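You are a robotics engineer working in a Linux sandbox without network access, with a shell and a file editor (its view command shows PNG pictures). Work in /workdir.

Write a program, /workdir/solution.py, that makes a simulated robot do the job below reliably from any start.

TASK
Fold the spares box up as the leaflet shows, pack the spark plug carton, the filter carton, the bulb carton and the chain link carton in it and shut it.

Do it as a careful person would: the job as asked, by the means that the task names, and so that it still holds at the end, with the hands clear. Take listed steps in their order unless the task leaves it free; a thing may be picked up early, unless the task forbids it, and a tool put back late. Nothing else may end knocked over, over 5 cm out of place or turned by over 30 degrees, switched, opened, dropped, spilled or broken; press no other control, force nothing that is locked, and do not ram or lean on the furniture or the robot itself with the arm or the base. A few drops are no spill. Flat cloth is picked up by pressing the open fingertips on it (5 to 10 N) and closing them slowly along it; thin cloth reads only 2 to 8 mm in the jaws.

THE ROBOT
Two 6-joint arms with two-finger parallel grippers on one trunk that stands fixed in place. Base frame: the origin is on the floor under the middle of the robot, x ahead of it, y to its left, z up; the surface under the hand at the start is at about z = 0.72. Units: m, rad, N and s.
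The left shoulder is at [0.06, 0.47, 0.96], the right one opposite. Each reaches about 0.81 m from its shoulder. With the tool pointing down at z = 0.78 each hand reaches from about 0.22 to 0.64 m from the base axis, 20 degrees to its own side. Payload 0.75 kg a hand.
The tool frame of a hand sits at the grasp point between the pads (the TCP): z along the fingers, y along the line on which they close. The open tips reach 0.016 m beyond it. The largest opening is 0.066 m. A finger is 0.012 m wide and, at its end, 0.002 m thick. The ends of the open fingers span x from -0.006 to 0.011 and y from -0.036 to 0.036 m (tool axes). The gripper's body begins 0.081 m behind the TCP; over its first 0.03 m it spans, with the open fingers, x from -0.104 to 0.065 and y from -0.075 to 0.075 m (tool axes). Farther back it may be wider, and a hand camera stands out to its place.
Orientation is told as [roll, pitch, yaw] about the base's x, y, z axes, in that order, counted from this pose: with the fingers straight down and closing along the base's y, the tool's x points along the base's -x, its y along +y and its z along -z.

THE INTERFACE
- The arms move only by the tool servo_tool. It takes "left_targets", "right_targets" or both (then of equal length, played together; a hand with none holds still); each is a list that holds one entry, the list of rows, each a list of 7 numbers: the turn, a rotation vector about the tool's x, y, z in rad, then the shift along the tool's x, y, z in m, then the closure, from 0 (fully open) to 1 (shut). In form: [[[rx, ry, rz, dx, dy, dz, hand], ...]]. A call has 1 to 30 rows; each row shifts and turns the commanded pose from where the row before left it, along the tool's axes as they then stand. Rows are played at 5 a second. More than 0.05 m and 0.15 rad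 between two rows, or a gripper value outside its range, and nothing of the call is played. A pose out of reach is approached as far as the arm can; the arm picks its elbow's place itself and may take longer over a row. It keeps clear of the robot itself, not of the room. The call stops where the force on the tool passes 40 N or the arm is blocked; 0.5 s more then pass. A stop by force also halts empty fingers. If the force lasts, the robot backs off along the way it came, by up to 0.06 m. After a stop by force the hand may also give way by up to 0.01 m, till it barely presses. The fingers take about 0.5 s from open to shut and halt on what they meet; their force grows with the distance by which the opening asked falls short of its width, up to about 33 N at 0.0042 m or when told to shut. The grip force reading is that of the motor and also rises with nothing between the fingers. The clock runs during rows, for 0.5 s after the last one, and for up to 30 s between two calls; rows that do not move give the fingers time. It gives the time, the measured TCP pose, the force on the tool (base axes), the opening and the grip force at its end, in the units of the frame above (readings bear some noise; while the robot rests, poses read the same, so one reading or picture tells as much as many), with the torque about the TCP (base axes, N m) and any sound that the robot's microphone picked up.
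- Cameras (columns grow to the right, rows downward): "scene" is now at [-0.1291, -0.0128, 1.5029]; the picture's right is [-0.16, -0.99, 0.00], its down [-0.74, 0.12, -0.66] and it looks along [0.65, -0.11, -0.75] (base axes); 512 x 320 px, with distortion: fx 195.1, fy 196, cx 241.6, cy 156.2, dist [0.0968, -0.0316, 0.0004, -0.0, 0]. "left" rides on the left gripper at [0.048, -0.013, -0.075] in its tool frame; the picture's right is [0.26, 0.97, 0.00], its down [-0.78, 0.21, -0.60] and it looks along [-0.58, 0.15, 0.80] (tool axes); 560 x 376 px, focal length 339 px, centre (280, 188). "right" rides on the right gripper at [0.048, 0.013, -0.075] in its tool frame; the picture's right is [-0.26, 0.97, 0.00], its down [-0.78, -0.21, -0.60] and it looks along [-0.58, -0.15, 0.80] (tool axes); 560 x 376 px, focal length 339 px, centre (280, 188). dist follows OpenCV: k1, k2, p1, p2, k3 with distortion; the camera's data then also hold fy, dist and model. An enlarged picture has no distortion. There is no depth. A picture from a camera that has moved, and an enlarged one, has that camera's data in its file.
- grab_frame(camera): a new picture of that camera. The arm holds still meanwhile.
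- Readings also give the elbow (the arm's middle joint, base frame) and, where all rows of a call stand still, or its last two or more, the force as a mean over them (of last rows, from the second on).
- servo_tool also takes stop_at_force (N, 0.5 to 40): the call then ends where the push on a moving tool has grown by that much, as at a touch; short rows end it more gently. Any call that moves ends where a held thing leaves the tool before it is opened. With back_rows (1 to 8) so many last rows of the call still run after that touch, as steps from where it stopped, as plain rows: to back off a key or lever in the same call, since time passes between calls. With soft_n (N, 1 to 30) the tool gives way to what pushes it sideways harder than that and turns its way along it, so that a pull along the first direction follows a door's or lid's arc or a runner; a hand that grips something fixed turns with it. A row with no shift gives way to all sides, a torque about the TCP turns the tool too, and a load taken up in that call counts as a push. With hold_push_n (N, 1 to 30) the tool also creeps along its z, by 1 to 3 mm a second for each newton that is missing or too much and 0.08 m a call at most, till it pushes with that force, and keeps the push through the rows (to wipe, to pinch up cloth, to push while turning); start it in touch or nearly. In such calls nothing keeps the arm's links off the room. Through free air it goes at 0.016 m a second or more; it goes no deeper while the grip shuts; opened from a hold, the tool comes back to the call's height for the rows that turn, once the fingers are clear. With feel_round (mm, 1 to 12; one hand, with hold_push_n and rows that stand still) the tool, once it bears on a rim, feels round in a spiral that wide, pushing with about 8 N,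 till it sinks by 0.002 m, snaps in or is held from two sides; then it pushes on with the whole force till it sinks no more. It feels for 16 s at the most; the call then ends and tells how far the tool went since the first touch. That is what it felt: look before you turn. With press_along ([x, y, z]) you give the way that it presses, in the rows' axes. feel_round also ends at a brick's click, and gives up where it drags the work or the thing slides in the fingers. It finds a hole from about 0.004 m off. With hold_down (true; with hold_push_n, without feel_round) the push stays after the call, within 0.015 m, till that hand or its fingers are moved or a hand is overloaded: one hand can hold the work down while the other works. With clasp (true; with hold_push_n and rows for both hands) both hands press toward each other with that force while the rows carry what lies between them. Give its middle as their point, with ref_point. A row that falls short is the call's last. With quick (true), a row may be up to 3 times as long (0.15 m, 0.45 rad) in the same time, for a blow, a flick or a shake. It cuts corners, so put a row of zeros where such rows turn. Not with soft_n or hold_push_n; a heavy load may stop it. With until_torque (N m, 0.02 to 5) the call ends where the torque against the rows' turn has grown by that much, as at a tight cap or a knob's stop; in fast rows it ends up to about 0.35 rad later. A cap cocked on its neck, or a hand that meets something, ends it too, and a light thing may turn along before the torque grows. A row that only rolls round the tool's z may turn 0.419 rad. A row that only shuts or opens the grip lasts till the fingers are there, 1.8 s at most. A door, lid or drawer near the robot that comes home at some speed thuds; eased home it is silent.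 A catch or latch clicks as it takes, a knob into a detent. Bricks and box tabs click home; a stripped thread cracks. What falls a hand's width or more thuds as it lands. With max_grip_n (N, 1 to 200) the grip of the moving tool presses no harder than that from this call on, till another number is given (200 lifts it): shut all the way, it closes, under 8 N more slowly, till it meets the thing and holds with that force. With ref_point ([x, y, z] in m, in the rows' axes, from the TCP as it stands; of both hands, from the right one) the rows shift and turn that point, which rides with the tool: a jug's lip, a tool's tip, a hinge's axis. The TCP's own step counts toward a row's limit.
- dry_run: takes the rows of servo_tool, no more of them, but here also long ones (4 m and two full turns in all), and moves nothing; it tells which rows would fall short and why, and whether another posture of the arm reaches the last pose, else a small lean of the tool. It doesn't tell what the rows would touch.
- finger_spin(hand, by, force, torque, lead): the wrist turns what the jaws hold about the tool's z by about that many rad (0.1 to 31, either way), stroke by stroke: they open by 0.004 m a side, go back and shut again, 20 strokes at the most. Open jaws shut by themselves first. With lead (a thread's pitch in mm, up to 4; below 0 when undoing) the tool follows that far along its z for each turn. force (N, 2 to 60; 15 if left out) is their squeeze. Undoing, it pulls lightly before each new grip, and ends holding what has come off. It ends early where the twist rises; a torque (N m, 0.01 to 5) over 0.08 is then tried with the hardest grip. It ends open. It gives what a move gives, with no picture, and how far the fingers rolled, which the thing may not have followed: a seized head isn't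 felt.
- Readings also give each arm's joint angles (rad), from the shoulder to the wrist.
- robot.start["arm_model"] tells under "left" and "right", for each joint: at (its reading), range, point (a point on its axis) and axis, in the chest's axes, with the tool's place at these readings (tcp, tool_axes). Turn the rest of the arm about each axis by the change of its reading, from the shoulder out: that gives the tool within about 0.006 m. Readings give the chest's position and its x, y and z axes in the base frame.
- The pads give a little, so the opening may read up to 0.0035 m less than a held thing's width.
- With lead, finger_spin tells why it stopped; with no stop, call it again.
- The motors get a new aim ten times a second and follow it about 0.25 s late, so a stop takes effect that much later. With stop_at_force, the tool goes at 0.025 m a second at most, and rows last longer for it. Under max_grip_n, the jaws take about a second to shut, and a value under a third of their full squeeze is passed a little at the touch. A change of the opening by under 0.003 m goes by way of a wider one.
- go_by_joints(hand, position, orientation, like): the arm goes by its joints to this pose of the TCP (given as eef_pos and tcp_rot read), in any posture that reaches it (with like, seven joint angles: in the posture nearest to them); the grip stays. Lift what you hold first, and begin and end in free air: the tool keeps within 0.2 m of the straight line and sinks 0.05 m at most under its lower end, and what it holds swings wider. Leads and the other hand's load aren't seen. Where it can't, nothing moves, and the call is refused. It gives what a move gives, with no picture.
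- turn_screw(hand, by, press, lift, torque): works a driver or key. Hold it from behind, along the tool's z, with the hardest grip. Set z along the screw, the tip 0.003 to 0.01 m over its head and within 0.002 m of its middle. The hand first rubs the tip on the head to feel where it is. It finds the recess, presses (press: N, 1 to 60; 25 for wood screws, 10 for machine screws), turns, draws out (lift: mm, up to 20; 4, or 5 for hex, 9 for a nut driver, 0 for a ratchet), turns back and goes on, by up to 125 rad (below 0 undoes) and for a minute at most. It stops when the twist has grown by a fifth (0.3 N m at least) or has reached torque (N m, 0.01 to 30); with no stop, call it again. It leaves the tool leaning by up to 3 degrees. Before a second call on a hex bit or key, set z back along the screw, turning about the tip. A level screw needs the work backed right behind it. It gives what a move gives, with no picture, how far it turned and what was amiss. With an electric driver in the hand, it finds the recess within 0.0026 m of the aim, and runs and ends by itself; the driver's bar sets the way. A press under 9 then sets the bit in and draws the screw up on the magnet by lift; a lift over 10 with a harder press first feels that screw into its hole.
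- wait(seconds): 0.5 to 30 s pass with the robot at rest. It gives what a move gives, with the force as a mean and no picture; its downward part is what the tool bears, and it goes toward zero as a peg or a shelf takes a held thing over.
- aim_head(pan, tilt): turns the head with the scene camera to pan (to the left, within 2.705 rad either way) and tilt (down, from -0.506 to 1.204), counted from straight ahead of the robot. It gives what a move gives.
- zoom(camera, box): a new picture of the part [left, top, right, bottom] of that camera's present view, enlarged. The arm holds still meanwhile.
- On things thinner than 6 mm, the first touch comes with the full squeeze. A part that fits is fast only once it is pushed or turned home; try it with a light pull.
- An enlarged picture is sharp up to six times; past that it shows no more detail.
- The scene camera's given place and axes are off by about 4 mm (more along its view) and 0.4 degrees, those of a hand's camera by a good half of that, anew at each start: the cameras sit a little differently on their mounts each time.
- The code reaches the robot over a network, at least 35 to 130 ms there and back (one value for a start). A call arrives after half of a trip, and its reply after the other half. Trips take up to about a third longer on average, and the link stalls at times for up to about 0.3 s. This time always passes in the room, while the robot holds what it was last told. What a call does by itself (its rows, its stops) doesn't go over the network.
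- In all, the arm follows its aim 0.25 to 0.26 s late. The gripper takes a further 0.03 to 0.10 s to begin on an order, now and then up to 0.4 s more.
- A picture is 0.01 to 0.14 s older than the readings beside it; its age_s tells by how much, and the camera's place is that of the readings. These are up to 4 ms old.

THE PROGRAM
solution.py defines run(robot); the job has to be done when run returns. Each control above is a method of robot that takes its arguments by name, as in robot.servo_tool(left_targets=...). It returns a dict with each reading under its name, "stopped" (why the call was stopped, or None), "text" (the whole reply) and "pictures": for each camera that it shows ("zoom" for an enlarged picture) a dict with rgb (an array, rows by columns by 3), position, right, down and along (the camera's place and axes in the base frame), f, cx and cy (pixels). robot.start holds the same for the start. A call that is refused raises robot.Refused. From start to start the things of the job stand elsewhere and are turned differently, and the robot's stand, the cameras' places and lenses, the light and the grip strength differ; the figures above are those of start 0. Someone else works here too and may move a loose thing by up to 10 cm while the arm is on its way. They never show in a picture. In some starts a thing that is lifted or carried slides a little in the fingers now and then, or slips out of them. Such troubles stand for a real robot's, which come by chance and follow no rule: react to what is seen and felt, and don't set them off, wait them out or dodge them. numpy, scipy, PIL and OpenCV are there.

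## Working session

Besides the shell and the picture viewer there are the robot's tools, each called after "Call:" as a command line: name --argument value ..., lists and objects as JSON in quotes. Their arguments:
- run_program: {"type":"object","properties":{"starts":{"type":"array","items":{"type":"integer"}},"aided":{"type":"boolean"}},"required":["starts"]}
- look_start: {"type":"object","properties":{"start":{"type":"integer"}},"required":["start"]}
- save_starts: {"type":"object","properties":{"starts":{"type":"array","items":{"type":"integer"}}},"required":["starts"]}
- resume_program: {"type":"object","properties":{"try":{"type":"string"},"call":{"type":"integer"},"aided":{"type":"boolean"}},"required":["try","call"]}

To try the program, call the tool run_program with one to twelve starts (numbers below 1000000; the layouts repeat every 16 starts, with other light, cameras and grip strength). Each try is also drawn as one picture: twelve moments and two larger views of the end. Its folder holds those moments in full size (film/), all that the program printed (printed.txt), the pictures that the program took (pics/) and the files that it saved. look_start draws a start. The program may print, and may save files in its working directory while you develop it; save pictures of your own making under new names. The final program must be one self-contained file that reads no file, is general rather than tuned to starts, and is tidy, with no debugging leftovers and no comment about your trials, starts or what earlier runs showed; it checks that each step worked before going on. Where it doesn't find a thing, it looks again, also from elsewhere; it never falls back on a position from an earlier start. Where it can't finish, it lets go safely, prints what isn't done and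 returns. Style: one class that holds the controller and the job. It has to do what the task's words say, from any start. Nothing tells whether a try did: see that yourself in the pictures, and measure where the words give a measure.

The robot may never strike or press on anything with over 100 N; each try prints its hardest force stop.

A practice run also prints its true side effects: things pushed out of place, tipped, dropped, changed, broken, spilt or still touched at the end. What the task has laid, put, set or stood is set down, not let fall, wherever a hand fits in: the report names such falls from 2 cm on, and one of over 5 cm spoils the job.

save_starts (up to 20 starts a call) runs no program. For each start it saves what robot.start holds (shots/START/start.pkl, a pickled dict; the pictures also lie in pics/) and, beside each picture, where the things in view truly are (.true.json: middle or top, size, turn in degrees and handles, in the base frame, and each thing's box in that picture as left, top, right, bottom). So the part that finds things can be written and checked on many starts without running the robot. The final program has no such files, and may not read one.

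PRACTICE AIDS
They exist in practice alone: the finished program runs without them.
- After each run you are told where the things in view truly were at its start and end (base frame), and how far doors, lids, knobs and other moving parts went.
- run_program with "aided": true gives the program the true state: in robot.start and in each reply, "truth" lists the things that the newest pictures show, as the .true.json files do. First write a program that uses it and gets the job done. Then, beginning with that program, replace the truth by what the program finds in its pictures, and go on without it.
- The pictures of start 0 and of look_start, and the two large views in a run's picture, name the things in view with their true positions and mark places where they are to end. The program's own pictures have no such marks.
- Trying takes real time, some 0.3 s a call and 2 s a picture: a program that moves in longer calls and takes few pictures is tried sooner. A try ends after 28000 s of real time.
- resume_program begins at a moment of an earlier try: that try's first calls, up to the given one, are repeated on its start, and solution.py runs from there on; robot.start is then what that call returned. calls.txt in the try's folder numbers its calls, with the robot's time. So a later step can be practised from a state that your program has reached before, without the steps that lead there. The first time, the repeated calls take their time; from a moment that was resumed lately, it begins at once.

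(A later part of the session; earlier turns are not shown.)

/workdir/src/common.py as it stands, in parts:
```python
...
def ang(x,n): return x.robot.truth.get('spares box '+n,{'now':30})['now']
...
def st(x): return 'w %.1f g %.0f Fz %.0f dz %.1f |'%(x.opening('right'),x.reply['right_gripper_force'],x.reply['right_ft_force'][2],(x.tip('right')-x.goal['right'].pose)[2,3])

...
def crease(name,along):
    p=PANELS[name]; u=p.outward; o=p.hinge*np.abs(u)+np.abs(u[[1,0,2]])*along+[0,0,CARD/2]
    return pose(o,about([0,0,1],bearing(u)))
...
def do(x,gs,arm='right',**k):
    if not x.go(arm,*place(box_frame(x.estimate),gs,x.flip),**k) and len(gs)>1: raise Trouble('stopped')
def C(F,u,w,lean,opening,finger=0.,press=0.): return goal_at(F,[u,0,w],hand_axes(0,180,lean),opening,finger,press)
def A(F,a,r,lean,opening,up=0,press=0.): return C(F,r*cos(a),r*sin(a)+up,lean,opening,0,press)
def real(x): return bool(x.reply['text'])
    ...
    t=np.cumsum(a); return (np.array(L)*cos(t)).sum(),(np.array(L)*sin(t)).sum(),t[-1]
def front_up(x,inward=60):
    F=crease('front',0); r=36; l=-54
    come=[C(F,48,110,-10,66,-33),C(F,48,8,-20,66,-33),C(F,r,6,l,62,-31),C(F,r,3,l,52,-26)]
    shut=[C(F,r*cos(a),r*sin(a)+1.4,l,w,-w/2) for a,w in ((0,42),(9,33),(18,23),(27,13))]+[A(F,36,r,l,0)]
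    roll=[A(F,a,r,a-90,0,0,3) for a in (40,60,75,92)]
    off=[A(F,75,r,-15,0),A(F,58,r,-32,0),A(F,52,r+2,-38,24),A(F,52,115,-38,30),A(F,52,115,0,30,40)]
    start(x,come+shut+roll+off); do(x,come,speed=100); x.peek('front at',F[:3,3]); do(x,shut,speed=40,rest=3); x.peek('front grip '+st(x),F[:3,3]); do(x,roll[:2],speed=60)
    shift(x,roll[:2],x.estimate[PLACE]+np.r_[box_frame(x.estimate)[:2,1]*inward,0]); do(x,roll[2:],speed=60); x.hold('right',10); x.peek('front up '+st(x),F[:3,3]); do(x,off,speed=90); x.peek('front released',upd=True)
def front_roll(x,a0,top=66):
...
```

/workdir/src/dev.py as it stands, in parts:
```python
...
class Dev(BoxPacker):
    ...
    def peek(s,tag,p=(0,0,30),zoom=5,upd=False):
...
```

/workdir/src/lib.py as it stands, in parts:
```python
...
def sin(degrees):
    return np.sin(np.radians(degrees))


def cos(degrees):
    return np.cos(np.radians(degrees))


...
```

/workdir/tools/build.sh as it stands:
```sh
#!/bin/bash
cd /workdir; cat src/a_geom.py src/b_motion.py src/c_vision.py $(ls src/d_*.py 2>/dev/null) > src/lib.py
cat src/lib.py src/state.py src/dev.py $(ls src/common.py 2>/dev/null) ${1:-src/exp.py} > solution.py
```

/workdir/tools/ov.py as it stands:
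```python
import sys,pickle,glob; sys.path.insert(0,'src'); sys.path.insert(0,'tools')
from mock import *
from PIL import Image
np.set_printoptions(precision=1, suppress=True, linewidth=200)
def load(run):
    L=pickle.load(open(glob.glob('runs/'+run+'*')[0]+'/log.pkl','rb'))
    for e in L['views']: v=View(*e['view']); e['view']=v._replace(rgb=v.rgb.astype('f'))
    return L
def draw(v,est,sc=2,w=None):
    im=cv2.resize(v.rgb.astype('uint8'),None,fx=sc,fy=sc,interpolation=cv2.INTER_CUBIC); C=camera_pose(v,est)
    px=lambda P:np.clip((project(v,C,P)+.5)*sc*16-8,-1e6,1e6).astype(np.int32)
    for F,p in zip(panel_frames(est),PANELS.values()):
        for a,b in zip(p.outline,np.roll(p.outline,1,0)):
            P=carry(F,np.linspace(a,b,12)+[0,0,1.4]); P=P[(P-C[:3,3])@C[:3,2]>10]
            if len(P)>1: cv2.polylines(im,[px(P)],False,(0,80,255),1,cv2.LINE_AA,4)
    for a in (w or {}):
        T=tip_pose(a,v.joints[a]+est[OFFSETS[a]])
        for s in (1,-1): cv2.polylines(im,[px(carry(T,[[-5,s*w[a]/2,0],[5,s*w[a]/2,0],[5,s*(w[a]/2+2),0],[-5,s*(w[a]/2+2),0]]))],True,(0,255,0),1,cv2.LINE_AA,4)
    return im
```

```bash
cd /workdir && cat src/c_vision.py tools/mock.py tools/show.py tools/resume.py tools/calls.py; cat runs/029*/printed.txt | tail -40; ls runs/029*/ runs/029*/pics
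```

```text
    # ---- Seeing ----

    def view(self, camera, picture):
        axes = np.stack([picture['right'], picture['down'], picture['along']], 1)
        place = pose(1000 * np.array(picture['position']), Rotation.from_matrix(axes).as_matrix())
        if camera != 'scene':
            place = np.linalg.inv(self.read_tcp(camera)) @ place
        return View(camera, np.asarray(picture['rgb'], np.float32), picture['f'],
                    np.array([picture['cx'], picture['cy']]) - 0.5,
                    {arm: self.read_joints(arm) for arm in ARMS}, place)

    def hand_view(self, arm):
        return self.view(arm, self.robot.grab_frame(camera=arm)['pictures'][arm])

    def scene_view(self, point, zoom):
        """An enlarged scene picture round a point."""
        scene, size = self.scene, self.scene['size']
        ray = np.asarray(point) / 1000 - scene['position']
        flat = np.array([ray @ scene['right'], ray @ scene['down']]) / (ray @ scene['along'])
        flat *= 1 + scene['dist'][0] * (flat @ flat) + scene['dist'][1] * (flat @ flat) ** 2
        half = size / (2 * zoom)
        middle = np.clip(flat * [scene['f'], scene['fy']] + [scene['cx'], scene['cy']], half, size - half)
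        box = np.r_[middle - half, middle + half].tolist()
        return self.view('scene', self.robot.zoom(camera='scene', box=box)['pictures']['zoom'])

    def top_view(self, view, low, high, height, cell):
        """The picture laid on a level plane; rows run along x and columns along y."""
        x, y = np.meshgrid(np.arange(low[0], high[0], cell), np.arange(low[1], high[1], cell), indexing='ij')
        points = np.stack([x, y, np.full_like(x, BENCH_Z + height)], -1)
        return sample(view.rgb, project(view, camera_pose(view, self.estimate), points))

    def match_blank(self, view, middle, reach, yaws):
        """Best match of the flat blank's outline near a place: its score and x, y, yaw."""
        cell, radius = 3.0, 104
        low = np.asarray(middle) - reach - radius * cell
        top = cv2.GaussianBlur(self.top_view(view, low, 2 * np.asarray(middle) - low, CARD, cell), (3, 3), 0.7)
        gx, gy = (np.nan_to_num(np.gradient(np.log(top + 20), axis=k)) for k in (0, 1))
        energy = (gx * gx + gy * gy).sum(2) + 0.01
        field = np.dstack([(gx * gx - gy * gy).sum(2) / energy, (2 * gx * gy).sum(2) / energy])
        field = cv2.GaussianBlur(field.astype(np.float32), (0, 0), 0.8)
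        cut = MARK_BEYOND < 0
        best = (-1.0, None)
        for yaw in yaws:
            cells = np.round(MARK_POINT[cut] @ about([0, 0, 1], yaw).T / cell).astype(int) + radius
            twice = 2 * (bearing(MARK_NORMAL[cut].T) + yaw)
            template = np.zeros((2 * radius + 1, 2 * radius + 1, 2), np.float32)
            template[cells[:, 0], cells[:, 1]] = np.stack([cos(twice), sin(twice)], 1)
            scores = cv2.matchTemplate(field, template, cv2.TM_CCORR) / cut.sum()
            if scores.max() > best[0]:
                best = scores.max(), np.r_[low + cell * (np.array(np.unravel_index(scores.argmax(), scores.shape))
                                                         + radius), yaw]
        return best

    def seen_marks(self, view, estimate):
        """The edge marks that a view should show: their numbers, blank places, pixels and pixel normals."""
        frames, camera = panel_frames(estimate), camera_pose(view, estimate)
        eyes = np.einsum('nji,nj->ni', frames[:, :3, :3], camera[:3, 3] - frames[:, :3, 3])
        facing = np.sign(eyes[:, 2] - CARD / 2)
        bent = np.einsum('ni,ni->n', frames[MARK_OWNER, :3, 2], frames[MARK_BEYOND, :3, 2]) < 0.8
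        numbers = np.flatnonzero((MARK_BEYOND < 0) | bent)
        owners = MARK_OWNER[numbers]
        local = MARK_POINT[numbers] + np.outer(facing[owners], [0, 0, CARD / 2])
        points = on_panels(frames, owners, local)
        seen = np.abs(unit(eyes[owners] - local)[:, 2]) > 0.1
        for k, panel in enumerate(PANELS.values()):
            there = (points - frames[k, :3, 3]) @ frames[k, :3, :3]
            behind = np.flatnonzero(seen & (facing[k] * (there[:, 2] - CARD / 2) < 0) & (MARK_BEYOND[numbers] != k))
            ray = eyes[k] - there[behind]
            seen[behind] = ~within(panel.outline, there[behind] + ray * (CARD / 2 - there[behind, 2:]) / ray[:, 2:])
        pixels = project(view, camera, points)
        seen &= ((pixels > 4) & (pixels < np.array(view.rgb.shape[1::-1]) - 5)).all(1)
        numbers, owners, local, pixels = numbers[seen], owners[seen], local[seen], pixels[seen]
        along, out = (project(view, camera, on_panels(frames, owners, local + way)) - pixels
                      for way in (np.cross(MARK_NORMAL[numbers], [0, 0, 1]), MARK_NORMAL[numbers]))
        normals = unit(along[:, ::-1] * [1, -1] + 1e-9)
        return numbers, local, pixels, normals * np.sign((normals * out).sum(1))[:, None]

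    def find_edges(self, view, estimate, reach):
        """Look for an edge up to `reach` pixels either side of each mark."""
        numbers, local, pixels, normals = self.seen_marks(view, estimate)
        if not len(numbers):
            return numbers, local, pixels, normals
        offsets = np.arange(-reach - 1.5, reach + 1.6, 0.5)
        profile = np.log(sample(view.rgb, pixels[:, None] + offsets[:, None] * normals[:, None]) + 60)
        change = profile[:, 2:] - profile[:, :-2]
        inside = np.isfinite(change).all((1, 2))
        change = np.nan_to_num(change)
        away = (change[..., 0] < 0) | (change[..., 2] > 2 * change[..., 0])
        strength = np.linalg.norm(change, axis=2) * away
        rows, peak = np.arange(len(numbers)), 1 + strength[:, 1:-1].argmax(1)
        before, top, after = (strength[rows, peak + k] for k in (-1, 0, 1))
        shift = offsets[peak + 1] + np.clip((before - after) / np.minimum(4 * (before - 2 * top + after), -1e-6), -0.5, 0.5)
        good = inside & (top > 0.06)
        return numbers[good], local[good], (pixels + shift[:, None] * normals)[good], normals[good]

    @staticmethod
    def misfit(views, edges, estimate):
        frames = panel_frames(estimate)
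        return np.concatenate([
            ((project(view, camera_pose(view, estimate), on_panels(frames, MARK_OWNER[numbers], local)) - pixels)
             * normals).sum(1) for view, (numbers, local, pixels, normals) in zip(views, edges)])

    def adjust(self, views, edges, estimate, prior, spread, scale):
        """Robust least squares on the entries of the estimate that have a spread."""
        free = np.flatnonzero(spread)
        estimate = estimate.copy()
        for _ in range(2):
            misfit = self.misfit(views, edges, estimate)
            slopes = np.stack([(self.misfit(views, edges, estimate + np.eye(ESTIMATE_SIZE)[k] * spread[k] * 1e-3)
                                - misfit) / 1e-3 for k in free], 1)
            off, step = (estimate - prior)[free] / spread[free], np.zeros(len(free))
            for _ in range(6):
                weighted = slopes.T * (0.4 / max(scale, 1) ** 2 / (1 + ((misfit + slopes @ step) / scale) ** 2))
                step = -np.linalg.solve(weighted @ slopes + np.eye(len(free)), weighted @ misfit + off)
            estimate[free] += step * spread[free]
        return estimate

    def fit(self, views, prior, spread, reaches=(8, 5, 3, 2)):
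        estimate = prior
        for reach in reaches:
            edges = [self.find_edges(view, estimate, reach) for view in views]
            estimate = self.adjust(views, edges, estimate, prior, spread, reach / 4)
        return estimate, edges

    def blank_edges(self, view):
        """The flat blank's edges in a view whose camera may be far from where it is thought to be."""
        guess, spread = self.estimate.copy(), np.zeros(ESTIMATE_SIZE)
        guess[PLACE] = self.match_blank(view, guess[:2], 36, guess[2] + np.arange(-8, 8.1, 1))[1]
        spread[MOUNT[view.camera]] = [0.05] * 3 + [10] * 3
        return self.fit([view], guess, spread, (12, 8, 5, 3, 2))[1][0]

    def find_blank(self):
        """Find the flat blank with the scene camera."""
        view = self.scene_view([380, -180, BENCH_Z], 2.6)
        score, self.estimate[PLACE] = self.match_blank(view, [380, -180], 230, np.arange(0, 360, 2.0))
        return score

    def calibrate(self, views):
        """Work out joint offsets, camera mounts and the blank's place from views of the flat blank."""
        edges = [self.blank_edges(view) for view in views]
        prior, spread = np.zeros(ESTIMATE_SIZE), np.zeros(ESTIMATE_SIZE)
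        prior[PLACE], spread[PLACE] = self.estimate[PLACE], [30, 30, 5]
        spread[MOUNT['scene']] = [0.007] * 3 + [4, 4, 8]
        for arm in ARMS:
            spread[OFFSETS[arm]] = [0.005, 0.005, 0.007, 0.03, 0.03, 0.04]
            spread[MOUNT[arm]] = [0.004] * 3 + [2.2] * 3
        for scale in (20, 4, 1, 0.5):
            self.estimate = self.adjust(views, edges, self.estimate, prior, spread, scale)
        return edges

"""Kinematic stand-in for the robot: checks reach and row sizes of solution.py offline."""
import sys,runpy,json,glob,pickle,io,contextlib,os; sys.path.insert(0,'src')
from lib import *
class Mock:
    class Refused(Exception): pass
    def __init__(s,n):
        s.start=pickle.load(open(f'shots/{n}/start.pkl','rb')); b=BoxPacker(s); s.T={a:b.read_tcp(a) for a in ARMS}; s.g={a:0 for a in ARMS}
        tr={}
        for f in glob.glob(f'shots/{n}/pics/*.true.json'):
            for t in json.load(open(f))['things']: tr[t['name']]=t
        s.tr=tr; s.truth=list(tr.values()); s.start['truth']=s.truth; s.t=0; s.qs={a:[b.read_joints(a)] for a in ARMS}
    def rep(s):
        r=dict(s.start,text='',pictures={})
        for a in ARMS:
            T=s.T[a]; q=s.qs[a][-1]*([-1,1,1,-1,1,-1] if a=='left' else 1)
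            r[a+'_eef_pos']=T[:3,3]/1000; r[a+'_tcp_rot']=Rotation.from_matrix(T[:3,:3]@hand_axes(90)).as_euler('xyz'); r[a+'_opening']=max(.002,(1-s.g[a])*.066); r[a+'_mean force']=r[a+'_ft_force']=[0,0,0]
            r[a+'_joint angles']=np.insert(q,2,0)
        return r
    def add(s,a):
        q=solve_arm(a,s.T[a]@pose(TIP,np.eye(3)),s.qs[a][-1][3])
        if q is not None: s.qs[a].append(q)
    def go_by_joints(s,hand,position,orientation):
        s.T[hand]=pose(1000*np.array(position),Rotation.from_euler('xyz',orientation).as_matrix()@hand_axes(90)); s.add(hand); return s.rep()
    def servo_tool(s,**k):
        for a in ARMS:
            R=k.get(a+'_targets',[[]])[0]; assert len(R)<=30
            for r in R:
                assert np.linalg.norm(r[:3])<=.15 and np.linalg.norm(r[3:6])<=.05 and 0<=r[6]<=1,r
                s.T[a]=s.T[a]@pose(1000*np.array(r[3:6]),turn(r[:3])); s.g[a]=r[6]; s.add(a)
        s.t+=.5+.2*max(len(k.get(a+'_targets',[[]])[0]) for a in ARMS)
        return s.rep()
    def wait(s,**k): return s.rep()
    dry_run=wait
    def grab_frame(s,camera,**k): return dict(pictures={camera:s.start['pictures'][camera],'zoom':s.start['pictures'][camera]},truth=s.truth)
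    zoom=grab_frame
if __name__=='__main__':
    time.sleep=lambda t:setattr(m,'t',m.t+t); m=Mock(int(sys.argv[1])); o=io.StringIO(); g=runpy.run_path('solution.py'); os.chdir('tmp'); D=g['Dev']
    def fb(s): b=m.tr['spares box']; s.estimate[:3]=[1000*b['centre'][0],1000*b['centre'][1],b['yaw']]; return 1
    D.find_blank=fb; D.calibrate=lambda s,v:[]; D.save=lambda s:0
    if g['STATE']:
        d=pickle.loads(__import__('base64').b64decode(g['STATE'])); m.T=dict(d[0]['sent']); m.qs={a:[d[0]['aim'][a]] for a in ARMS}; m.truth=list(d[1].values())
    try:
        with contextlib.redirect_stdout(o): g['run'](m)
    except Exception:
        import traceback; print(o.getvalue()[-300:]); print("\n".join(l[:150] for l in traceback.format_exc().split("\n")[3:] if "File" in l or l[:1]!=" "))
    print('t',m.t,[l for l in o.getvalue().split('\n') if 'cannot' in l])
    for a in ARMS:
        q=np.array(m.qs[a]); print(a,np.round(q.min(0),2).tolist(),np.round(q.max(0),2).tolist())
"""show.py FROM TO [cols] [scale] [run] : montage of logged views with call numbers FROM..TO (or a comma list as FROM, TO=0)"""
import sys,pickle,glob; sys.path.insert(0,'src')
from lib import *
from PIL import Image
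a=sys.argv[1:]+[None]*3; R=glob.glob('runs/'+a[4]+'*')[0] if a[4] else sorted(glob.glob('runs/*'))[-1]; cols=int(a[2] or 3); sc=float(a[3] or .8)
L=pickle.load(open(R+'/log.pkl','rb'))['views']
pick=[int(k) for k in a[0].split(',')] if a[1]=='0' else range(int(a[0]),int(a[1])+1)
W,H=int(512*sc),int(320*sc); out=[]
for e in L:
    if e['n'] in pick:
        im=cv2.resize(e['view'][1],(W,H),interpolation=cv2.INTER_AREA if sc<1 else cv2.INTER_CUBIC); t='%d %s'%(e['n'],e['tag'])
        cv2.putText(im,t,(3,14),0,.5,(0,0,0),3); cv2.putText(im,t,(3,14),0,.5,(255,255,0),1); out.append(im)
out+=[0*out[0]]*(-len(out)%cols)
Image.fromarray(np.vstack([np.hstack(out[i:i+cols]) for i in range(0,len(out),cols)])).save('tmp/m.png'); print(R)
import sys,glob,pickle,base64
S=None
if sys.argv[1]!='none':
    M=pickle.load(open(glob.glob('runs/'+sys.argv[1]+'*')[0]+'/log.pkl','rb'))['marks']; S=base64.b64encode(M[int(sys.argv[2])]).decode()
open('src/state.py','w').write('STATE=%r\n'%S)
"""calls.py RUN FROM TO: tracking errors of logged servo calls"""
import sys; sys.path.insert(0,'tools')
from ov import *
L=pickle.load(open(glob.glob('runs/'+sys.argv[1]+'*')[0]+'/log.pkl','rb')); e=L['est']
for c in L['calls']:
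    if int(sys.argv[2])<=c['n']<=int(sys.argv[3]):
      for a in c['arms']:
        m=-1 if a=='left' else 1; r=c['r']; q=np.array(r[a+'_joint angles'])[[0,1,3,4,5,6]]*[m,1,1,m,1,m]+e[OFFSETS[a]]; g=c['goal'][a]
        print(c['n'],a[0],'q',c['aim'][a],'dq',np.round(1000*(q-c['aim'][a])).astype(int),'tr',c['trend'][a].round().astype(int),'err',(tip_pose(a,q)-g[0])[:3,3],'F',r[a+'_ft_force'],-g[2][2],'w %.1f'%(1000*r[a+'_opening']))
# 127 moved w 1.9 g 33 Fz 6 dz -2.9 | moved [-2.2 -5.  -0.1] tilt 0 lbe=85 lfe=73 ls=82 rbe=78 rfe=76 rs=67
# 130 front at moved [0. 0. 0.] tilt 0 lbe=85 lfe=73 ls=82 rbe=78 rfe=76 rs=67
# 132 front grip w 2.4 g 29 Fz -5 dz -2.5 | moved [-1.2 15.6  0. ] tilt 2 bw=2 fw=12 iw=5 lbe=84 lfe=73 ls=82 rbe=78 rfe=76 rs=67 wt=16
# 136 front up w 2.4 g 29 Fz -3 dz -1.9 | moved [ 1.  45.4 -1. ] tilt 6 bw=4 fw=12 iw=4 lbe=84 lfe=73 ls=82 rbe=78 rfe=76 rs=67 wt=70
# 138 front released moved [-1.4 29.1  0. ] tilt 0 fw=1 iw=1 lbe=84 lfe=73 ls=82 rbe=78 rfe=76 rs=67 wt=39
Traceback (most recent call last):
  File "solution.py", line 641, in run
    try: experiment(x)
         ~~~~~~~~~~^^^
  File "solution.py", line 764, in experiment
    relocate(x,[-89,0],0,[375,-333,46]); front_up(x); front_roll(x,ang(x,'front wall') if real(x) else 51)
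                                                      ~~~~~~~~~~^^^^^^^^^^^^^^^^^^^^^^^^^^^^^^^^^^^^^^^^^^
  File "solution.py", line 758, in front_roll
    start(x,come+roll+push+swap+down+pinch+off); do(x,come,speed=100); do(x,shut,rest=3); a=st(x)
    ~~~~~^^^^^^^^^^^^^^^^^^^^^^^^^^^^^^^^^^^^^^
  File "solution.py", line 686, in start
    if max(m)<0: raise Trouble('cannot %s'%m)
                 ^^^^^^^^^^^^^^^^^^^^^^^^^^^^
<run_path>.Trouble: cannot [-999, -999]
runs/029_start15/:
calls.txt
film
film.png
log.pkl
pics
printed.txt
solution.py

runs/029_start15/pics:
156_zoom.json
156_zoom.png
163_zoom.json
163_zoom.png
166_zoom.json
166_zoom.png
168_zoom.json
168_zoom.png
172_zoom.json
172_zoom.png
175_zoom.json
175_zoom.png
```

```bash
cd /workdir && python3 tools/show.py 127 140 3 0.9
```

```text
runs/029_start15
```

View /workdir/tmp/m.png

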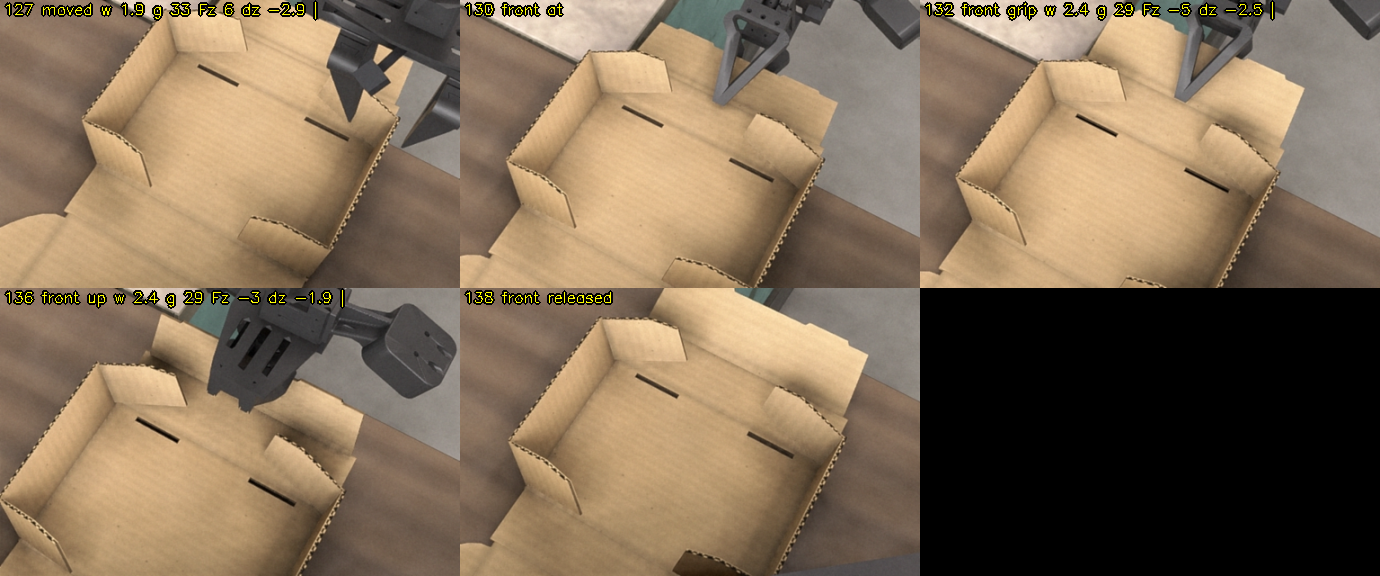

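View /workdir/start0/pics/000_scene.png

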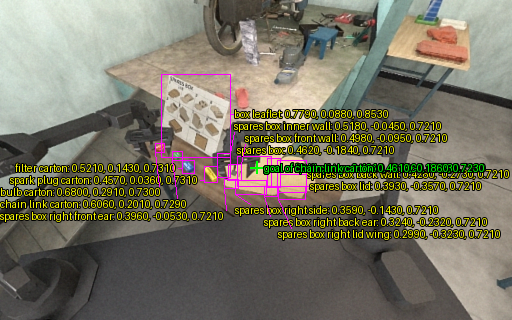

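```bash
cd /workdir && python3 - <<'E'
import re
s=open('src/common.py').read()
a=s.index('def front_up'); b=s.index('    roll=[A(F,a,r,a-90,0,0,3) for a in (40,60,75,92)]')
s=s[:a]+'''def front_up(x,inward=60):
    F=crease('front',0); r=31; l=-54; d=101-r
    def Lw(a,w,dz=0): return C(F,101*cos(a)+d*sin(l),101*sin(a)-d*cos(l)-1.4+dz,l,w,w/2)
    come=[C(F,48,110,-10,66,-33),C(F,48,8,-20,66,-33),C(F,30,6,l,66,-33),Lw(0,66,-7)]
    shut=[Lw(a,d*np.tan(np.radians(36-a))+3) for a in (0,9,18,27)]+[A(F,36,r,l,0)]
'''+s[b:]
open('src/common.py','w').write(s)
E
cat > src/exp.py <<'E'
def experiment(x):
    front_up(x); front_roll(x,ang(x,'front wall') if real(x) else 51)
E
python3 tools/resume.py 029 127; tools/build.sh; python3 tools/mock.py 15
```

```text
t 59.3 []
left [-0.24, -0.23, 1.98, -0.0, 1.4, -0.24] [-0.24, -0.23, 1.98, -0.0, 1.4, -0.24]
right [-0.14, -0.01, 1.05, -1.24, 0.57, -1.07] [1.07, 1.18, 2.38, 0.49, 1.71, 2.73]
```

Call:
resume_program --try "029_start15" --call 127 --aided true

```text
start 15: the program ran to its end; ended at 473 s after 27 calls; force stops 0; side effects: kit box front is still touched; kit box inner is still touched; picture: runs/030_start15/film.png
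truly, at the start (base frame, m): spares box middle [0.487, -0.185, 0.721], turned 144.0 degrees; spark plug carton middle [0.494, 0.061, 0.731], turned -153.0 degrees; spares box inside top [0.486, -0.187, 0.723], turned 144.0 degrees; filter carton middle [0.563, 0.143, 0.731], turned 45.0 degrees; bulb carton middle [0.716, 0.28, 0.73], turned 124.0 degrees; chain link carton middle [0.64, 0.278, 0.729], turned 122.0 degrees; spares box right side middle [0.398, -0.12, 0.721], turned to 0.0 degrees (shut 90.0, open 0.0); spares box right back ear middle [0.342, -0.197, 0.721], turned to 0.0 degrees (shut 90.0, open 0.0); spares box right front ear middle [0.456, -0.042, 0.721], turned to -0.0 degrees (shut 90.0, open 0.0); spares box right lid wing middle [0.294, -0.279, 0.721], turned to 0.0 degrees (shut 90.0, open 0.0); spares box back wall middle [0.43, -0.263, 0.721], turned to -0.0 degrees (shut 90.0, open 0.0); spares box front wall middle [0.544, -0.108, 0.721], turned to -0.0 degrees (shut 90.0, open 0.0); spares box wall top middle [0.56, -0.086, 0.721], turned to -0.0 degrees (shut 90.0, open 0.0); spares box lid middle [0.376, -0.335, 0.721], turned to -0.0 degrees (shut 90.0, open 0.0); spares box inner wall middle [0.576, -0.065, 0.721], turned to -0.0 degrees (shut 90.0, open 0.0); spares box left side middle [0.576, -0.251, 0.721], turned to 0.0 degrees (shut 90.0, open 0.0)
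truly, at the end (base frame, m): spares box middle [0.344, -0.313, 0.779], turned 47.0 degrees; spark plug carton middle [0.494, 0.061, 0.731], turned -153.0 degrees; spares box inside top [0.343, -0.312, 0.78], turned 47.0 degrees; filter carton middle [0.563, 0.143, 0.731], turned 45.0 degrees; bulb carton middle [0.716, 0.28, 0.73], turned 124.0 degrees; chain link carton middle [0.64, 0.278, 0.729], turned 122.0 degrees; spares box wall top middle [0.387, -0.353, 0.846], turned to 76.3 degrees (shut 90.0, open 0.0); spares box inner wall middle [0.371, -0.338, 0.831], turned to 43.5 degrees (shut 90.0, open 0.0); spares box front wall middle [0.392, -0.358, 0.822], turned to 83.1 degrees (shut 90.0, open 0.0); spares box left front ear middle [0.349, -0.396, 0.821], turned to 89.1 degrees (shut 90.0, open 0.0); spares box right side middle [0.399, -0.245, 0.801], turned to 88.7 degrees (shut 90.0, open 0.0); spares box left side middle [0.28, -0.372, 0.803], turned to 88.7 degrees (shut 90.0, open 0.0); spares box right back ear middle [0.329, -0.216, 0.782], turned to 78.0 degrees (shut 90.0, open 0.0); spares box left back ear middle [0.248, -0.306, 0.784], turned to 83.8 degrees (shut 90.0, open 0.0); spares box back wall middle [0.276, -0.25, 0.754], turned to 2.7 degrees (shut 90.0, open 0.0); spares box lid middle [0.211, -0.19, 0.737], turned to 2.6 degrees (shut 90.0, open 0.0)
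truly, parts that move: spares box right side turns from 90 (shut) to 0 (open) degrees: 0 at the start, 0 to 90 on the way, 88.7 at the end; spares box right back ear turns from 90 (shut) to 0 (open) degrees: 0 at the start, 0 to 78.6 on the way, 78 at the end; spares box right front ear turns from 90 (shut) to 0 (open) degrees: -0 at the start, -0 to 106.5 on the way, 89.2 at the end; spares box right lid wing turns from 90 (shut) to 0 (open) degrees: 0 at the start, 0 to 0 on the way, 0 at the end; spares box back wall turns from 90 (shut) to 0 (open) degrees: -0 at the start, -0 to 2.7 on the way, 2.7 at the end; spares box front wall turns from 90 (shut) to 0 (open) degrees: -0 at the start, -0.3 to 91.2 on the way, 83.1 at the end; spares box wall top turns from 90 (shut) to 0 (open) degrees: -0 at the start, -0.2 to 95.9 on the way, 76.3 at the end; spares box lid turns from 90 (shut) to 0 (open) degrees: -0 at the start, -0 to 2.6 on the way, 2.6 at the end
# 130 front at moved [0.8 3.5 0. ] tilt 0 lbe=84 lfe=73 ls=82 rbe=78 rfe=76 rs=67
# 132 front grip w 2.2 g 33 Fz -4 dz -1.3 | moved [-0.7 -0.7 -1. ] tilt 0 fw=32 iw=1 lbe=84 lfe=73 ls=82 rbe=78 rfe=76 rs=67
# 136 front up w 1.9 g 34 Fz 4 dz 1.3 | moved [ 0.9 -4.9 -1. ] tilt 0 fw=91 iw=1 lbe=84 lfe=93 ls=75 rbe=78 rfe=92 rs=67
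# 138 front released moved [-0.5 -2.   1. ] tilt 0 fw=51 iw=1 lbe=84 lfe=76 ls=75 rbe=78 rfe=77 rs=67
# 144 roll w 1.9 g 33 Fz 7 dz -1.5 | moved [ 0.8  2.1 -1. ] tilt 0 fw=84 iw=17 lbe=84 lfe=96 ls=78 rbe=78 rfe=102 rs=74 wt=55
# 146 push w 18.7 g 0 Fz 8 dz -1.3 | moved [ 0.8  3.5 -1. ] tilt 0 fw=91 iw=21 lbe=84 lfe=102 ls=85 rbe=78 rfe=106 rs=85 wt=66
# 148 swap w 56.4 g 0 Fz -0 dz -1.1 | moved [-0.9 15.6 -1. ] tilt 0 fw=82 iw=16 lbe=84 lfe=89 ls=87 rbe=78 rfe=89 rs=87 wt=80
# 150 down w 36.5 g 0 Fz 5 dz -2.9 | moved [-1.2  7.1 -1. ] tilt 0 fw=88 iw=33 lbe=84 lfe=90 ls=90 rbe=78 rfe=90 rs=90 wt=96
# 152 pinch w 18.2 g 29 Fz 26 dz 6.4 | moved [0.9 6.3 0. ] tilt 0 fw=89 iw=64 lbe=84 lfe=90 ls=90 rbe=78 rfe=90 rs=90 wt=96
# 154 front done moved [ -3.3 -14.    0. ] tilt 15 bw=2 fw=84 iw=45 lbe=84 lfe=89 ls=89 rbe=78 rfe=89 rs=89 wt=78
```

```bash
cd /workdir && python3 tools/show.py 138 154 3 0.95; python3 tools/calls.py 030 139 154
```

```text
runs/030_start15
139 r q [ 0.   0.5  1.6  0.3  1.4 -0.1] dq [ 4  5 -4 -5 -3 -1] tr [-1  1 -1  1  1 -1] err [ 1.1  0.3 -1.7] F [-6.5, 0.0, 0.3] -0.0 w 43.7
140 r q [-0.   0.6  1.5  0.4  1.6 -1. ] dq [-1  4 -4  2 -3 -5] tr [-1  1 -1  1  1 -1] err [ 1.4 -0.  -1.2] F [-7.5, 0.8, 0.7] -0.0 w 43.7
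141 r q [-0.   0.7  1.6  0.4  1.4 -1. ] dq [ 1  6 -9 -3 -1 -5] tr [ 1  1  1  1 -1 -1] err [ 2.1 -0.2 -1.4] F [1.3, -1.4, 1.8] -0.0 w 43.7
142 r q [-0.   0.7  1.6  0.4  1.4 -1. ] dq [  1   6  -4  -1  -3 -10] tr [ 1  1  1  1 -1 -1] err [ 0.8  0.2 -2.1] F [1.1, -0.4, 1.8] -0.0 w 1.9
143 r q [ 1.   0.7  2.2 -1.2  1.2  1.2] dq [  1   3   1 -10  -7  10] tr [ 1  1 -1 -1  1  1] err [ 0.8  1.4 -1.5] F [-1.9, -1.4, 7.4] 3.0 w 1.9
145 r q [ 0.4  0.4  2.1  0.3  0.8 -0.6] dq [  1   5  -3   2  -7 -14] tr [-1  1 -1  1  1 -1] err [ 1.5  1.1 -1.3] F [-3.7, -0.7, 8.0] 7.0 w 18.7
147 r q [ 0.5  0.3  2.2 -0.4  0.6  0.1] dq [  3   2   2   4  -4 -14] tr [-1 -1 -1  1  1 -1] err [-1.1  1.4 -1.1] F [-2.4, 0.2, -0.2] 7.0 w 56.4
149 r q [ 0.4  0.4  2.1 -0.   0.6 -0.4] dq [-2  8  0  3 -8 -6] tr [ 1  1  1  1 -1  1] err [ 0.1 -0.5 -2.9] F [1.0, 0.6, 5.3] 7.0 w 36.5
151 r q [ 0.4  0.4  2.1 -0.   0.6 -0.4] dq [ 12 -17  -4   0  18  -1] tr [-1  1 -1  1 -1 -1] err [-0.3  4.4  6.4] F [-13.7, -2.1, 25.8] -0.0 w 18.2
153 r q [ 0.4  0.2  2.1 -0.   0.9 -0.4] dq [ -2   3   3   0  -6 -13] tr [-1 -1 -1  1  1 -1] err [ 0.1 -0.8 -1.7] F [0.3, -0.2, -4.7] -0.0 w 28.8
```

View /workdir/tmp/m.png

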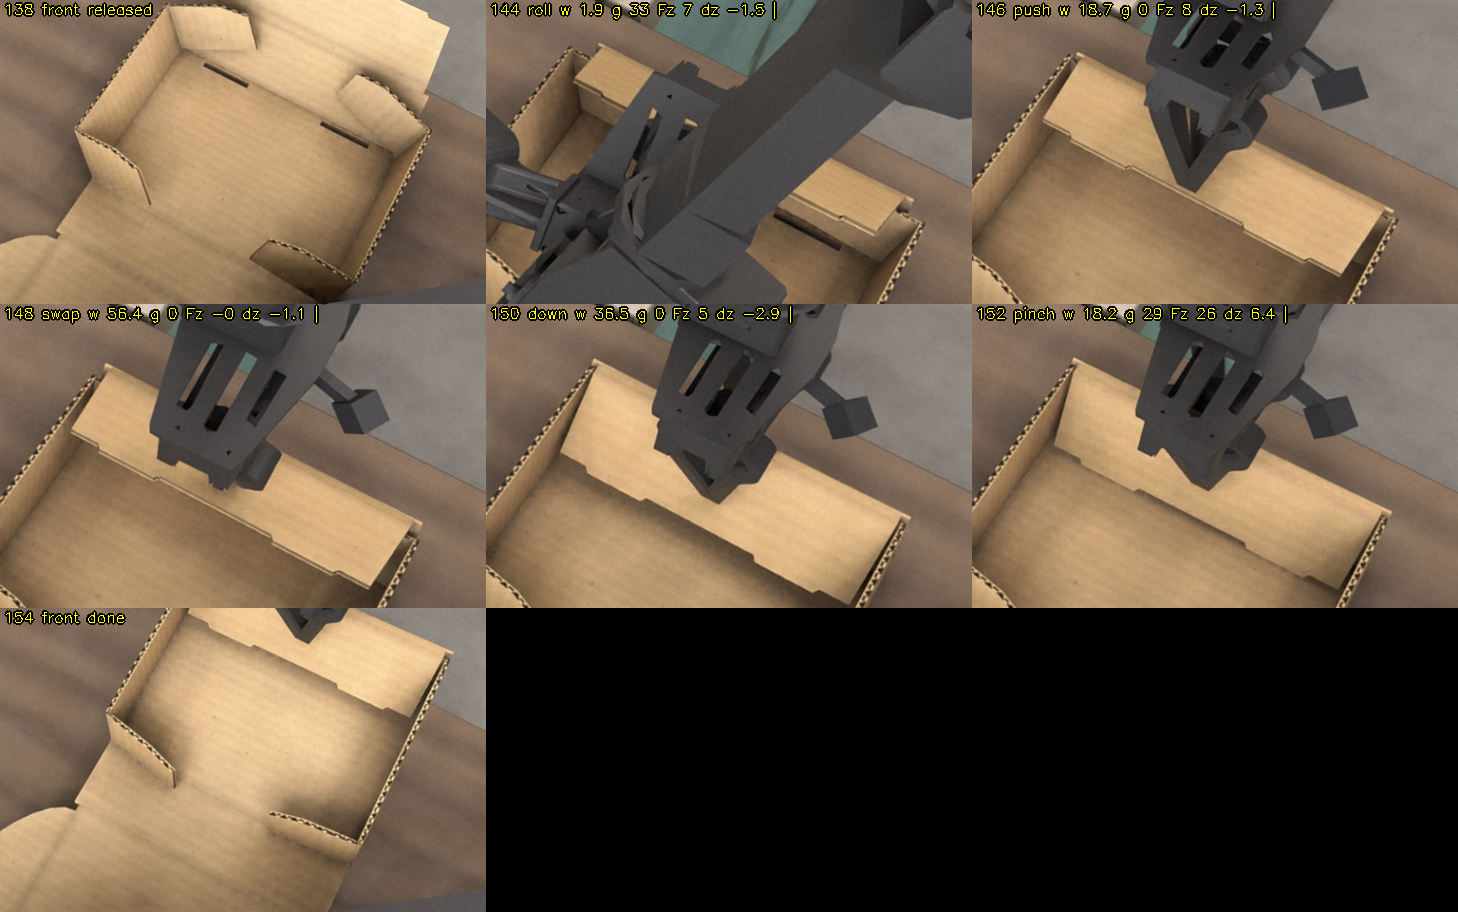

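```bash
cd /workdir
cat > src/exp.py <<'E'
def experiment(x):
    F=crease('front',0); P=F[:3,3]+[0,0,30]
    def go(n,*g,**k): do(x,list(g),speed=40,rest=2); x.peek(n+' '+st(x),P,7)
    O=lambda w,z,l=0,u=-3: C(F,u,z,l,w,w/2)
    go('close',O(28,28),O(20,27),O(12,27),O(4,27))
    go('out',O(4,27,-12))
    go('in',O(4,24,0),O(4,22,6))
    go('open',O(4,20,0),C(F,-8,20,0,66))
E
python3 tools/resume.py 030 150; tools/build.sh; python3 tools/mock.py 15
```

```text
t 7.200000000000001 []
left [-0.24, -0.23, 1.98, -0.0, 1.4, -0.24] [-0.24, -0.23, 1.98, -0.0, 1.4, -0.24]
right [0.27, 0.39, 2.01, -0.23, 0.54, -0.8] [0.44, 0.47, 2.14, 0.22, 0.77, -0.26]
```

Call:
resume_program --try "030_start15" --call 150 --aided true

```text
start 15: the program ran to its end; ended at 476 s after 8 calls; force stops 0; side effects: kit box front is still touched; picture: runs/031_start15/film.png
truly, at the start (base frame, m): spares box middle [0.487, -0.185, 0.721], turned 144.0 degrees; spark plug carton middle [0.494, 0.061, 0.731], turned -153.0 degrees; spares box inside top [0.486, -0.187, 0.723], turned 144.0 degrees; filter carton middle [0.563, 0.143, 0.731], turned 45.0 degrees; bulb carton middle [0.716, 0.28, 0.73], turned 124.0 degrees; chain link carton middle [0.64, 0.278, 0.729], turned 122.0 degrees; spares box right side middle [0.398, -0.12, 0.721], turned to 0.0 degrees (shut 90.0, open 0.0); spares box right back ear middle [0.342, -0.197, 0.721], turned to 0.0 degrees (shut 90.0, open 0.0); spares box right front ear middle [0.456, -0.042, 0.721], turned to -0.0 degrees (shut 90.0, open 0.0); spares box right lid wing middle [0.294, -0.279, 0.721], turned to 0.0 degrees (shut 90.0, open 0.0); spares box back wall middle [0.43, -0.263, 0.721], turned to -0.0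 degrees (shut 90.0, open 0.0); spares box front wall middle [0.544, -0.108, 0.721], turned to -0.0 degrees (shut 90.0, open 0.0); spares box wall top middle [0.56, -0.086, 0.721], turned to -0.0 degrees (shut 90.0, open 0.0); spares box lid middle [0.376, -0.335, 0.721], turned to -0.0 degrees (shut 90.0, open 0.0); spares box inner wall middle [0.576, -0.065, 0.721], turned to -0.0 degrees (shut 90.0, open 0.0); spares box left side middle [0.576, -0.251, 0.721], turned to 0.0 degrees (shut 90.0, open 0.0)
truly, at the end (base frame, m): spares box middle [0.337, -0.301, 0.721], turned 47.0 degrees; spark plug carton middle [0.494, 0.061, 0.731], turned -153.0 degrees; spares box inside top [0.336, -0.3, 0.723], turned 47.0 degrees; filter carton middle [0.563, 0.143, 0.731], turned 45.0 degrees; bulb carton middle [0.716, 0.28, 0.73], turned 124.0 degrees; chain link carton middle [0.64, 0.278, 0.729], turned 122.0 degrees; spares box inner wall middle [0.392, -0.353, 0.777], turned to 49.6 degrees (shut 90.0, open 0.0); spares box front wall middle [0.399, -0.36, 0.741], turned to 55.2 degrees (shut 90.0, open 0.0); spares box wall top middle [0.408, -0.368, 0.764], turned to 51.5 degrees (shut 90.0, open 0.0); spares box right front ear middle [0.432, -0.306, 0.75], turned to 81.7 degrees (shut 90.0, open 0.0); spares box left front ear middle [0.347, -0.395, 0.749], turned to 82.0 degrees (shut 90.0, open 0.0); spares box right side middle [0.399, -0.236, 0.745], turned to 81.5 degrees (shut 90.0, open 0.0); spares box left side middle [0.275, -0.366, 0.745], turned to 81.8 degrees (shut 90.0, open 0.0); spares box left back ear middle [0.242, -0.298, 0.749], turned to 83.9 degrees (shut 90.0, open 0.0); spares box right back ear middle [0.327, -0.204, 0.749], turned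 to 78.1 degrees (shut 90.0, open 0.0); spares box back wall middle [0.267, -0.235, 0.721], turned to 0.0 degrees (shut 90.0, open 0.0)
truly, parts that move: spares box right side turns from 90 (shut) to 0 (open) degrees: 0 at the start, 0 to 89.9 on the way, 81.5 at the end; spares box right back ear turns from 90 (shut) to 0 (open) degrees: 0 at the start, 0 to 78.5 on the way, 78.1 at the end; spares box right front ear turns from 90 (shut) to 0 (open) degrees: -0 at the start, -0 to 106.5 on the way, 81.7 at the end; spares box right lid wing turns from 90 (shut) to 0 (open) degrees: 0 at the start, 0 to 0 on the way, 0 at the end; spares box back wall turns from 90 (shut) to 0 (open) degrees: -0 at the start, -1.4 to 0.1 on the way, 0 at the end; spares box front wall turns from 90 (shut) to 0 (open) degrees: -0 at the start, -0.3 to 91.2 on the way, 55.2 at the end; spares box wall top turns from 90 (shut) to 0 (open) degrees: -0 at the start, -0.2 to 95.9 on the way, 51.5 at the end; spares box lid turns from 90 (shut) to 0 (open) degrees: -0 at the start, -0 to -0 on the way, -0 at the end
# 152 close w 16.3 g 32 Fz 9 dz 0.6 | moved [1.5 1.4 0. ] tilt 0 fw=89 iw=65 lbe=84 lfe=90 ls=90 rbe=78 rfe=90 rs=90 wt=95
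# 154 out w 13.0 g 20 Fz 7 dz 1.3 | moved [ 1.4 -0.   0. ] tilt 5 bw=-1 fw=89 iw=89 lbe=84 lfe=90 ls=90 rbe=78 rfe=90 rs=90 wt=79
# 156 in w 14.4 g 26 Fz 12 dz 5.6 | moved [ 2.1 -0.8  0. ] tilt 0 fw=89 iw=91 lbe=84 lfe=90 ls=88 rbe=78 rfe=90 rs=88 wt=77
# 158 open w 66.0 g 0 Fz 0 dz -1.2 | moved [ 0.7 -0.7  0. ] tilt 0 fw=55 iw=50 lbe=84 lfe=82 ls=82 rbe=78 rfe=82 rs=82 wt=52
```

```bash
cd /workdir && cat > src/exp.py <<'E'
def experiment(x):
    F=crease('front',0); P=F[:3,3]+[0,0,30]
    def go(n,*g,**k): do(x,list(g),speed=40,rest=2); x.peek(n+' '+st(x),P,7)
    O=lambda w,z,l=0,u=-3: C(F,u,z,l,w,w/2)
    M=lambda w,z,l=0,u=-9: C(F,u,z,l,w)
    go('close',O(28,28),O(20,27),M(0,27))
    go('out',M(0,27,-12))
    go('again',M(8,27,-12),M(8,27,-12),M(0,27,-12))
    go('again',M(5,27,-12),M(5,27,-12),M(0,27,-12))
    go('in',M(0,24,0,-7),M(0,22,6,-6))
    go('open',M(0,22,0,-6),M(30,22,0,-6))
E
python3 tools/resume.py 030 150; tools/build.sh; python3 tools/mock.py 15
```

```text
t 9.8 []
left [-0.24, -0.23, 1.98, -0.0, 1.4, -0.24] [-0.24, -0.23, 1.98, -0.0, 1.4, -0.24]
right [0.28, 0.39, 2.01, -0.23, 0.54, -0.79] [0.45, 0.47, 2.15, 0.22, 0.77, -0.26]
```

Call:
resume_program --try "030_start15" --call 150 --aided true

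```text
start 15: the program ran to its end; ended at 479 s after 12 calls; force stops 0; side effects: kit box inner is still touched; picture: runs/032_start15/film.png
truly, at the start (base frame, m): spares box middle [0.487, -0.185, 0.721], turned 144.0 degrees; spark plug carton middle [0.494, 0.061, 0.731], turned -153.0 degrees; spares box inside top [0.486, -0.187, 0.723], turned 144.0 degrees; filter carton middle [0.563, 0.143, 0.731], turned 45.0 degrees; bulb carton middle [0.716, 0.28, 0.73], turned 124.0 degrees; chain link carton middle [0.64, 0.278, 0.729], turned 122.0 degrees; spares box right side middle [0.398, -0.12, 0.721], turned to 0.0 degrees (shut 90.0, open 0.0); spares box right back ear middle [0.342, -0.197, 0.721], turned to 0.0 degrees (shut 90.0, open 0.0); spares box right front ear middle [0.456, -0.042, 0.721], turned to -0.0 degrees (shut 90.0, open 0.0); spares box right lid wing middle [0.294, -0.279, 0.721], turned to 0.0 degrees (shut 90.0, open 0.0); spares box back wall middle [0.43, -0.263, 0.721], turned to -0.0 degrees (shut 90.0, open 0.0); spares box front wall middle [0.544, -0.108, 0.721], turned to -0.0 degrees (shut 90.0, open 0.0); spares box wall top middle [0.56, -0.086, 0.721], turned to -0.0 degrees (shut 90.0, open 0.0); spares box lid middle [0.376, -0.335, 0.721], turned to -0.0 degrees (shut 90.0, open 0.0); spares box inner wall middle [0.576, -0.065, 0.721], turned to -0.0 degrees (shut 90.0, open 0.0); spares box left side middle [0.576, -0.251, 0.721], turned to 0.0 degrees (shut 90.0, open 0.0)
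truly, at the end (base frame, m): spares box middle [0.339, -0.303, 0.721], turned 47.0 degrees; spark plug carton middle [0.494, 0.061, 0.731], turned -153.0 degrees; spares box inside top [0.337, -0.302, 0.723], turned 47.0 degrees; filter carton middle [0.563, 0.143, 0.731], turned 45.0 degrees; bulb carton middle [0.716, 0.28, 0.73], turned 124.0 degrees; chain link carton middle [0.64, 0.278, 0.729], turned 122.0 degrees; spares box inner wall middle [0.379, -0.341, 0.752], turned to 81.5 degrees (shut 90.0, open 0.0); spares box front wall middle [0.392, -0.352, 0.746], turned to 87.6 degrees (shut 90.0, open 0.0); spares box wall top middle [0.39, -0.351, 0.771], turned to 70.6 degrees (shut 90.0, open 0.0); spares box right front ear middle [0.428, -0.307, 0.746], turned to 89.4 degrees (shut 90.0, open 0.0); spares box left front ear middle [0.349, -0.392, 0.746], turned to 89.4 degrees (shut 90.0, open 0.0); spares box right side middle [0.398, -0.239, 0.746], turned to 88.1 degrees (shut 90.0, open 0.0); spares box left side middle [0.279, -0.367, 0.746], turned to 88.1 degrees (shut 90.0, open 0.0); spares box left back ear middle [0.245, -0.299, 0.746], turned to 83.9 degrees (shut 90.0, open 0.0); spares box right back ear middle [0.326, -0.208, 0.746], turned to 78.1 degrees (shut 90.0, open 0.0); spares box back wall middle [0.269, -0.238, 0.721], turned to -0.0 degrees (shut 90.0, open 0.0)
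truly, parts that move: spares box right side turns from 90 (shut) to 0 (open) degrees: 0 at the start, 0 to 89.9 on the way, 88.1 at the end; spares box right back ear turns from 90 (shut) to 0 (open) degrees: 0 at the start, 0 to 78.2 on the way, 78.1 at the end; spares box right front ear turns from 90 (shut) to 0 (open) degrees: -0 at the start, -0 to 91.2 on the way, 89.4 at the end; spares box right lid wing turns from 90 (shut) to 0 (open) degrees: 0 at the start, 0 to 0 on the way, 0 at the end; spares box back wall turns from 90 (shut) to 0 (open) degrees: -0 at the start, -1.3 to 0.1 on the way, -0 at the end; spares box front wall turns from 90 (shut) to 0 (open) degrees: -0 at the start, -0 to 90.5 on the way, 87.6 at the end; spares box wall top turns from 90 (shut) to 0 (open) degrees: -0 at the start, -0 to 95.9 on the way, 70.6 at the end; spares box lid turns from 90 (shut) to 0 (open) degrees: -0 at the start, -0.1 to -0 on the way, -0 at the end
# 152 close w 16.1 g 31 Fz 9 dz 0.8 | moved [0.9 4.9 0. ] tilt 0 fw=89 iw=65 lbe=84 lfe=90 ls=90 rbe=78 rfe=90 rs=90 wt=94
# 154 out w 12.0 g 31 Fz 10 dz 1.9 | moved [1.6 4.2 0. ] tilt 3 bw=-1 fw=89 iw=94 lbe=84 lfe=90 ls=90 rbe=78 rfe=90 rs=89 wt=76
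# 156 again w 11.8 g 34 Fz 10 dz 1.9 | moved [1.6 4.2 0. ] tilt 3 bw=-1 fw=89 iw=95 lbe=84 lfe=90 ls=90 rbe=78 rfe=90 rs=89 wt=75
# 158 again w 11.8 g 33 Fz 10 dz 1.6 | moved [1.6 4.2 0. ] tilt 3 bw=-1 fw=89 iw=96 lbe=84 lfe=90 ls=90 rbe=78 rfe=90 rs=89 wt=75
# 160 in w 12.5 g 33 Fz 14 dz 6.2 | moved [1.5 2.8 0. ] tilt 0 fw=90 iw=100 lbe=84 lfe=91 ls=88 rbe=78 rfe=91 rs=88 wt=71
# 162 open w 30.2 g 0 Fz 2 dz -2.1 | moved [ 0.6 -3.6  0. ] tilt 0 fw=88 iw=82 lbe=84 lfe=89 ls=88 rbe=78 rfe=89 rs=88 wt=71
```

```bash
cd /workdir && cat > src/exp.py <<'E'
def experiment(x):
    F=crease('front',0); P=F[:3,3]+[0,0,30]
    def go(n,*g,**k): do(x,list(g),speed=40,rest=2); x.peek(n+' '+st(x),P,7)
    O=lambda w,z,l=0,u=-3: C(F,u,z,l,w,w/2)
    M=lambda w,z,l=0,u=-9: C(F,u,z,l,w)
    go('deep',O(28,27),O(28,11))
    go('close',M(0,12,0,-11))
    go('out',M(0,14,-7))
    go('open',M(0,12,0),M(22,12,0,-11),M(22,10,6,-10))
    go('close',M(0,10,6,-9))
    go('out',M(0,12,-5))
    go('open',M(0,10,0,-7),M(24,10,0,-7))
E
python3 tools/resume.py 030 150; tools/build.sh; python3 tools/mock.py 15
```

```text
t 10.3 []
left [-0.24, -0.23, 1.98, -0.0, 1.4, -0.24] [-0.24, -0.23, 1.98, -0.0, 1.4, -0.24]
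right [0.32, 0.39, 2.05, -0.24, 0.5, -0.69] [0.46, 0.48, 2.15, 0.14, 0.66, -0.24]
```

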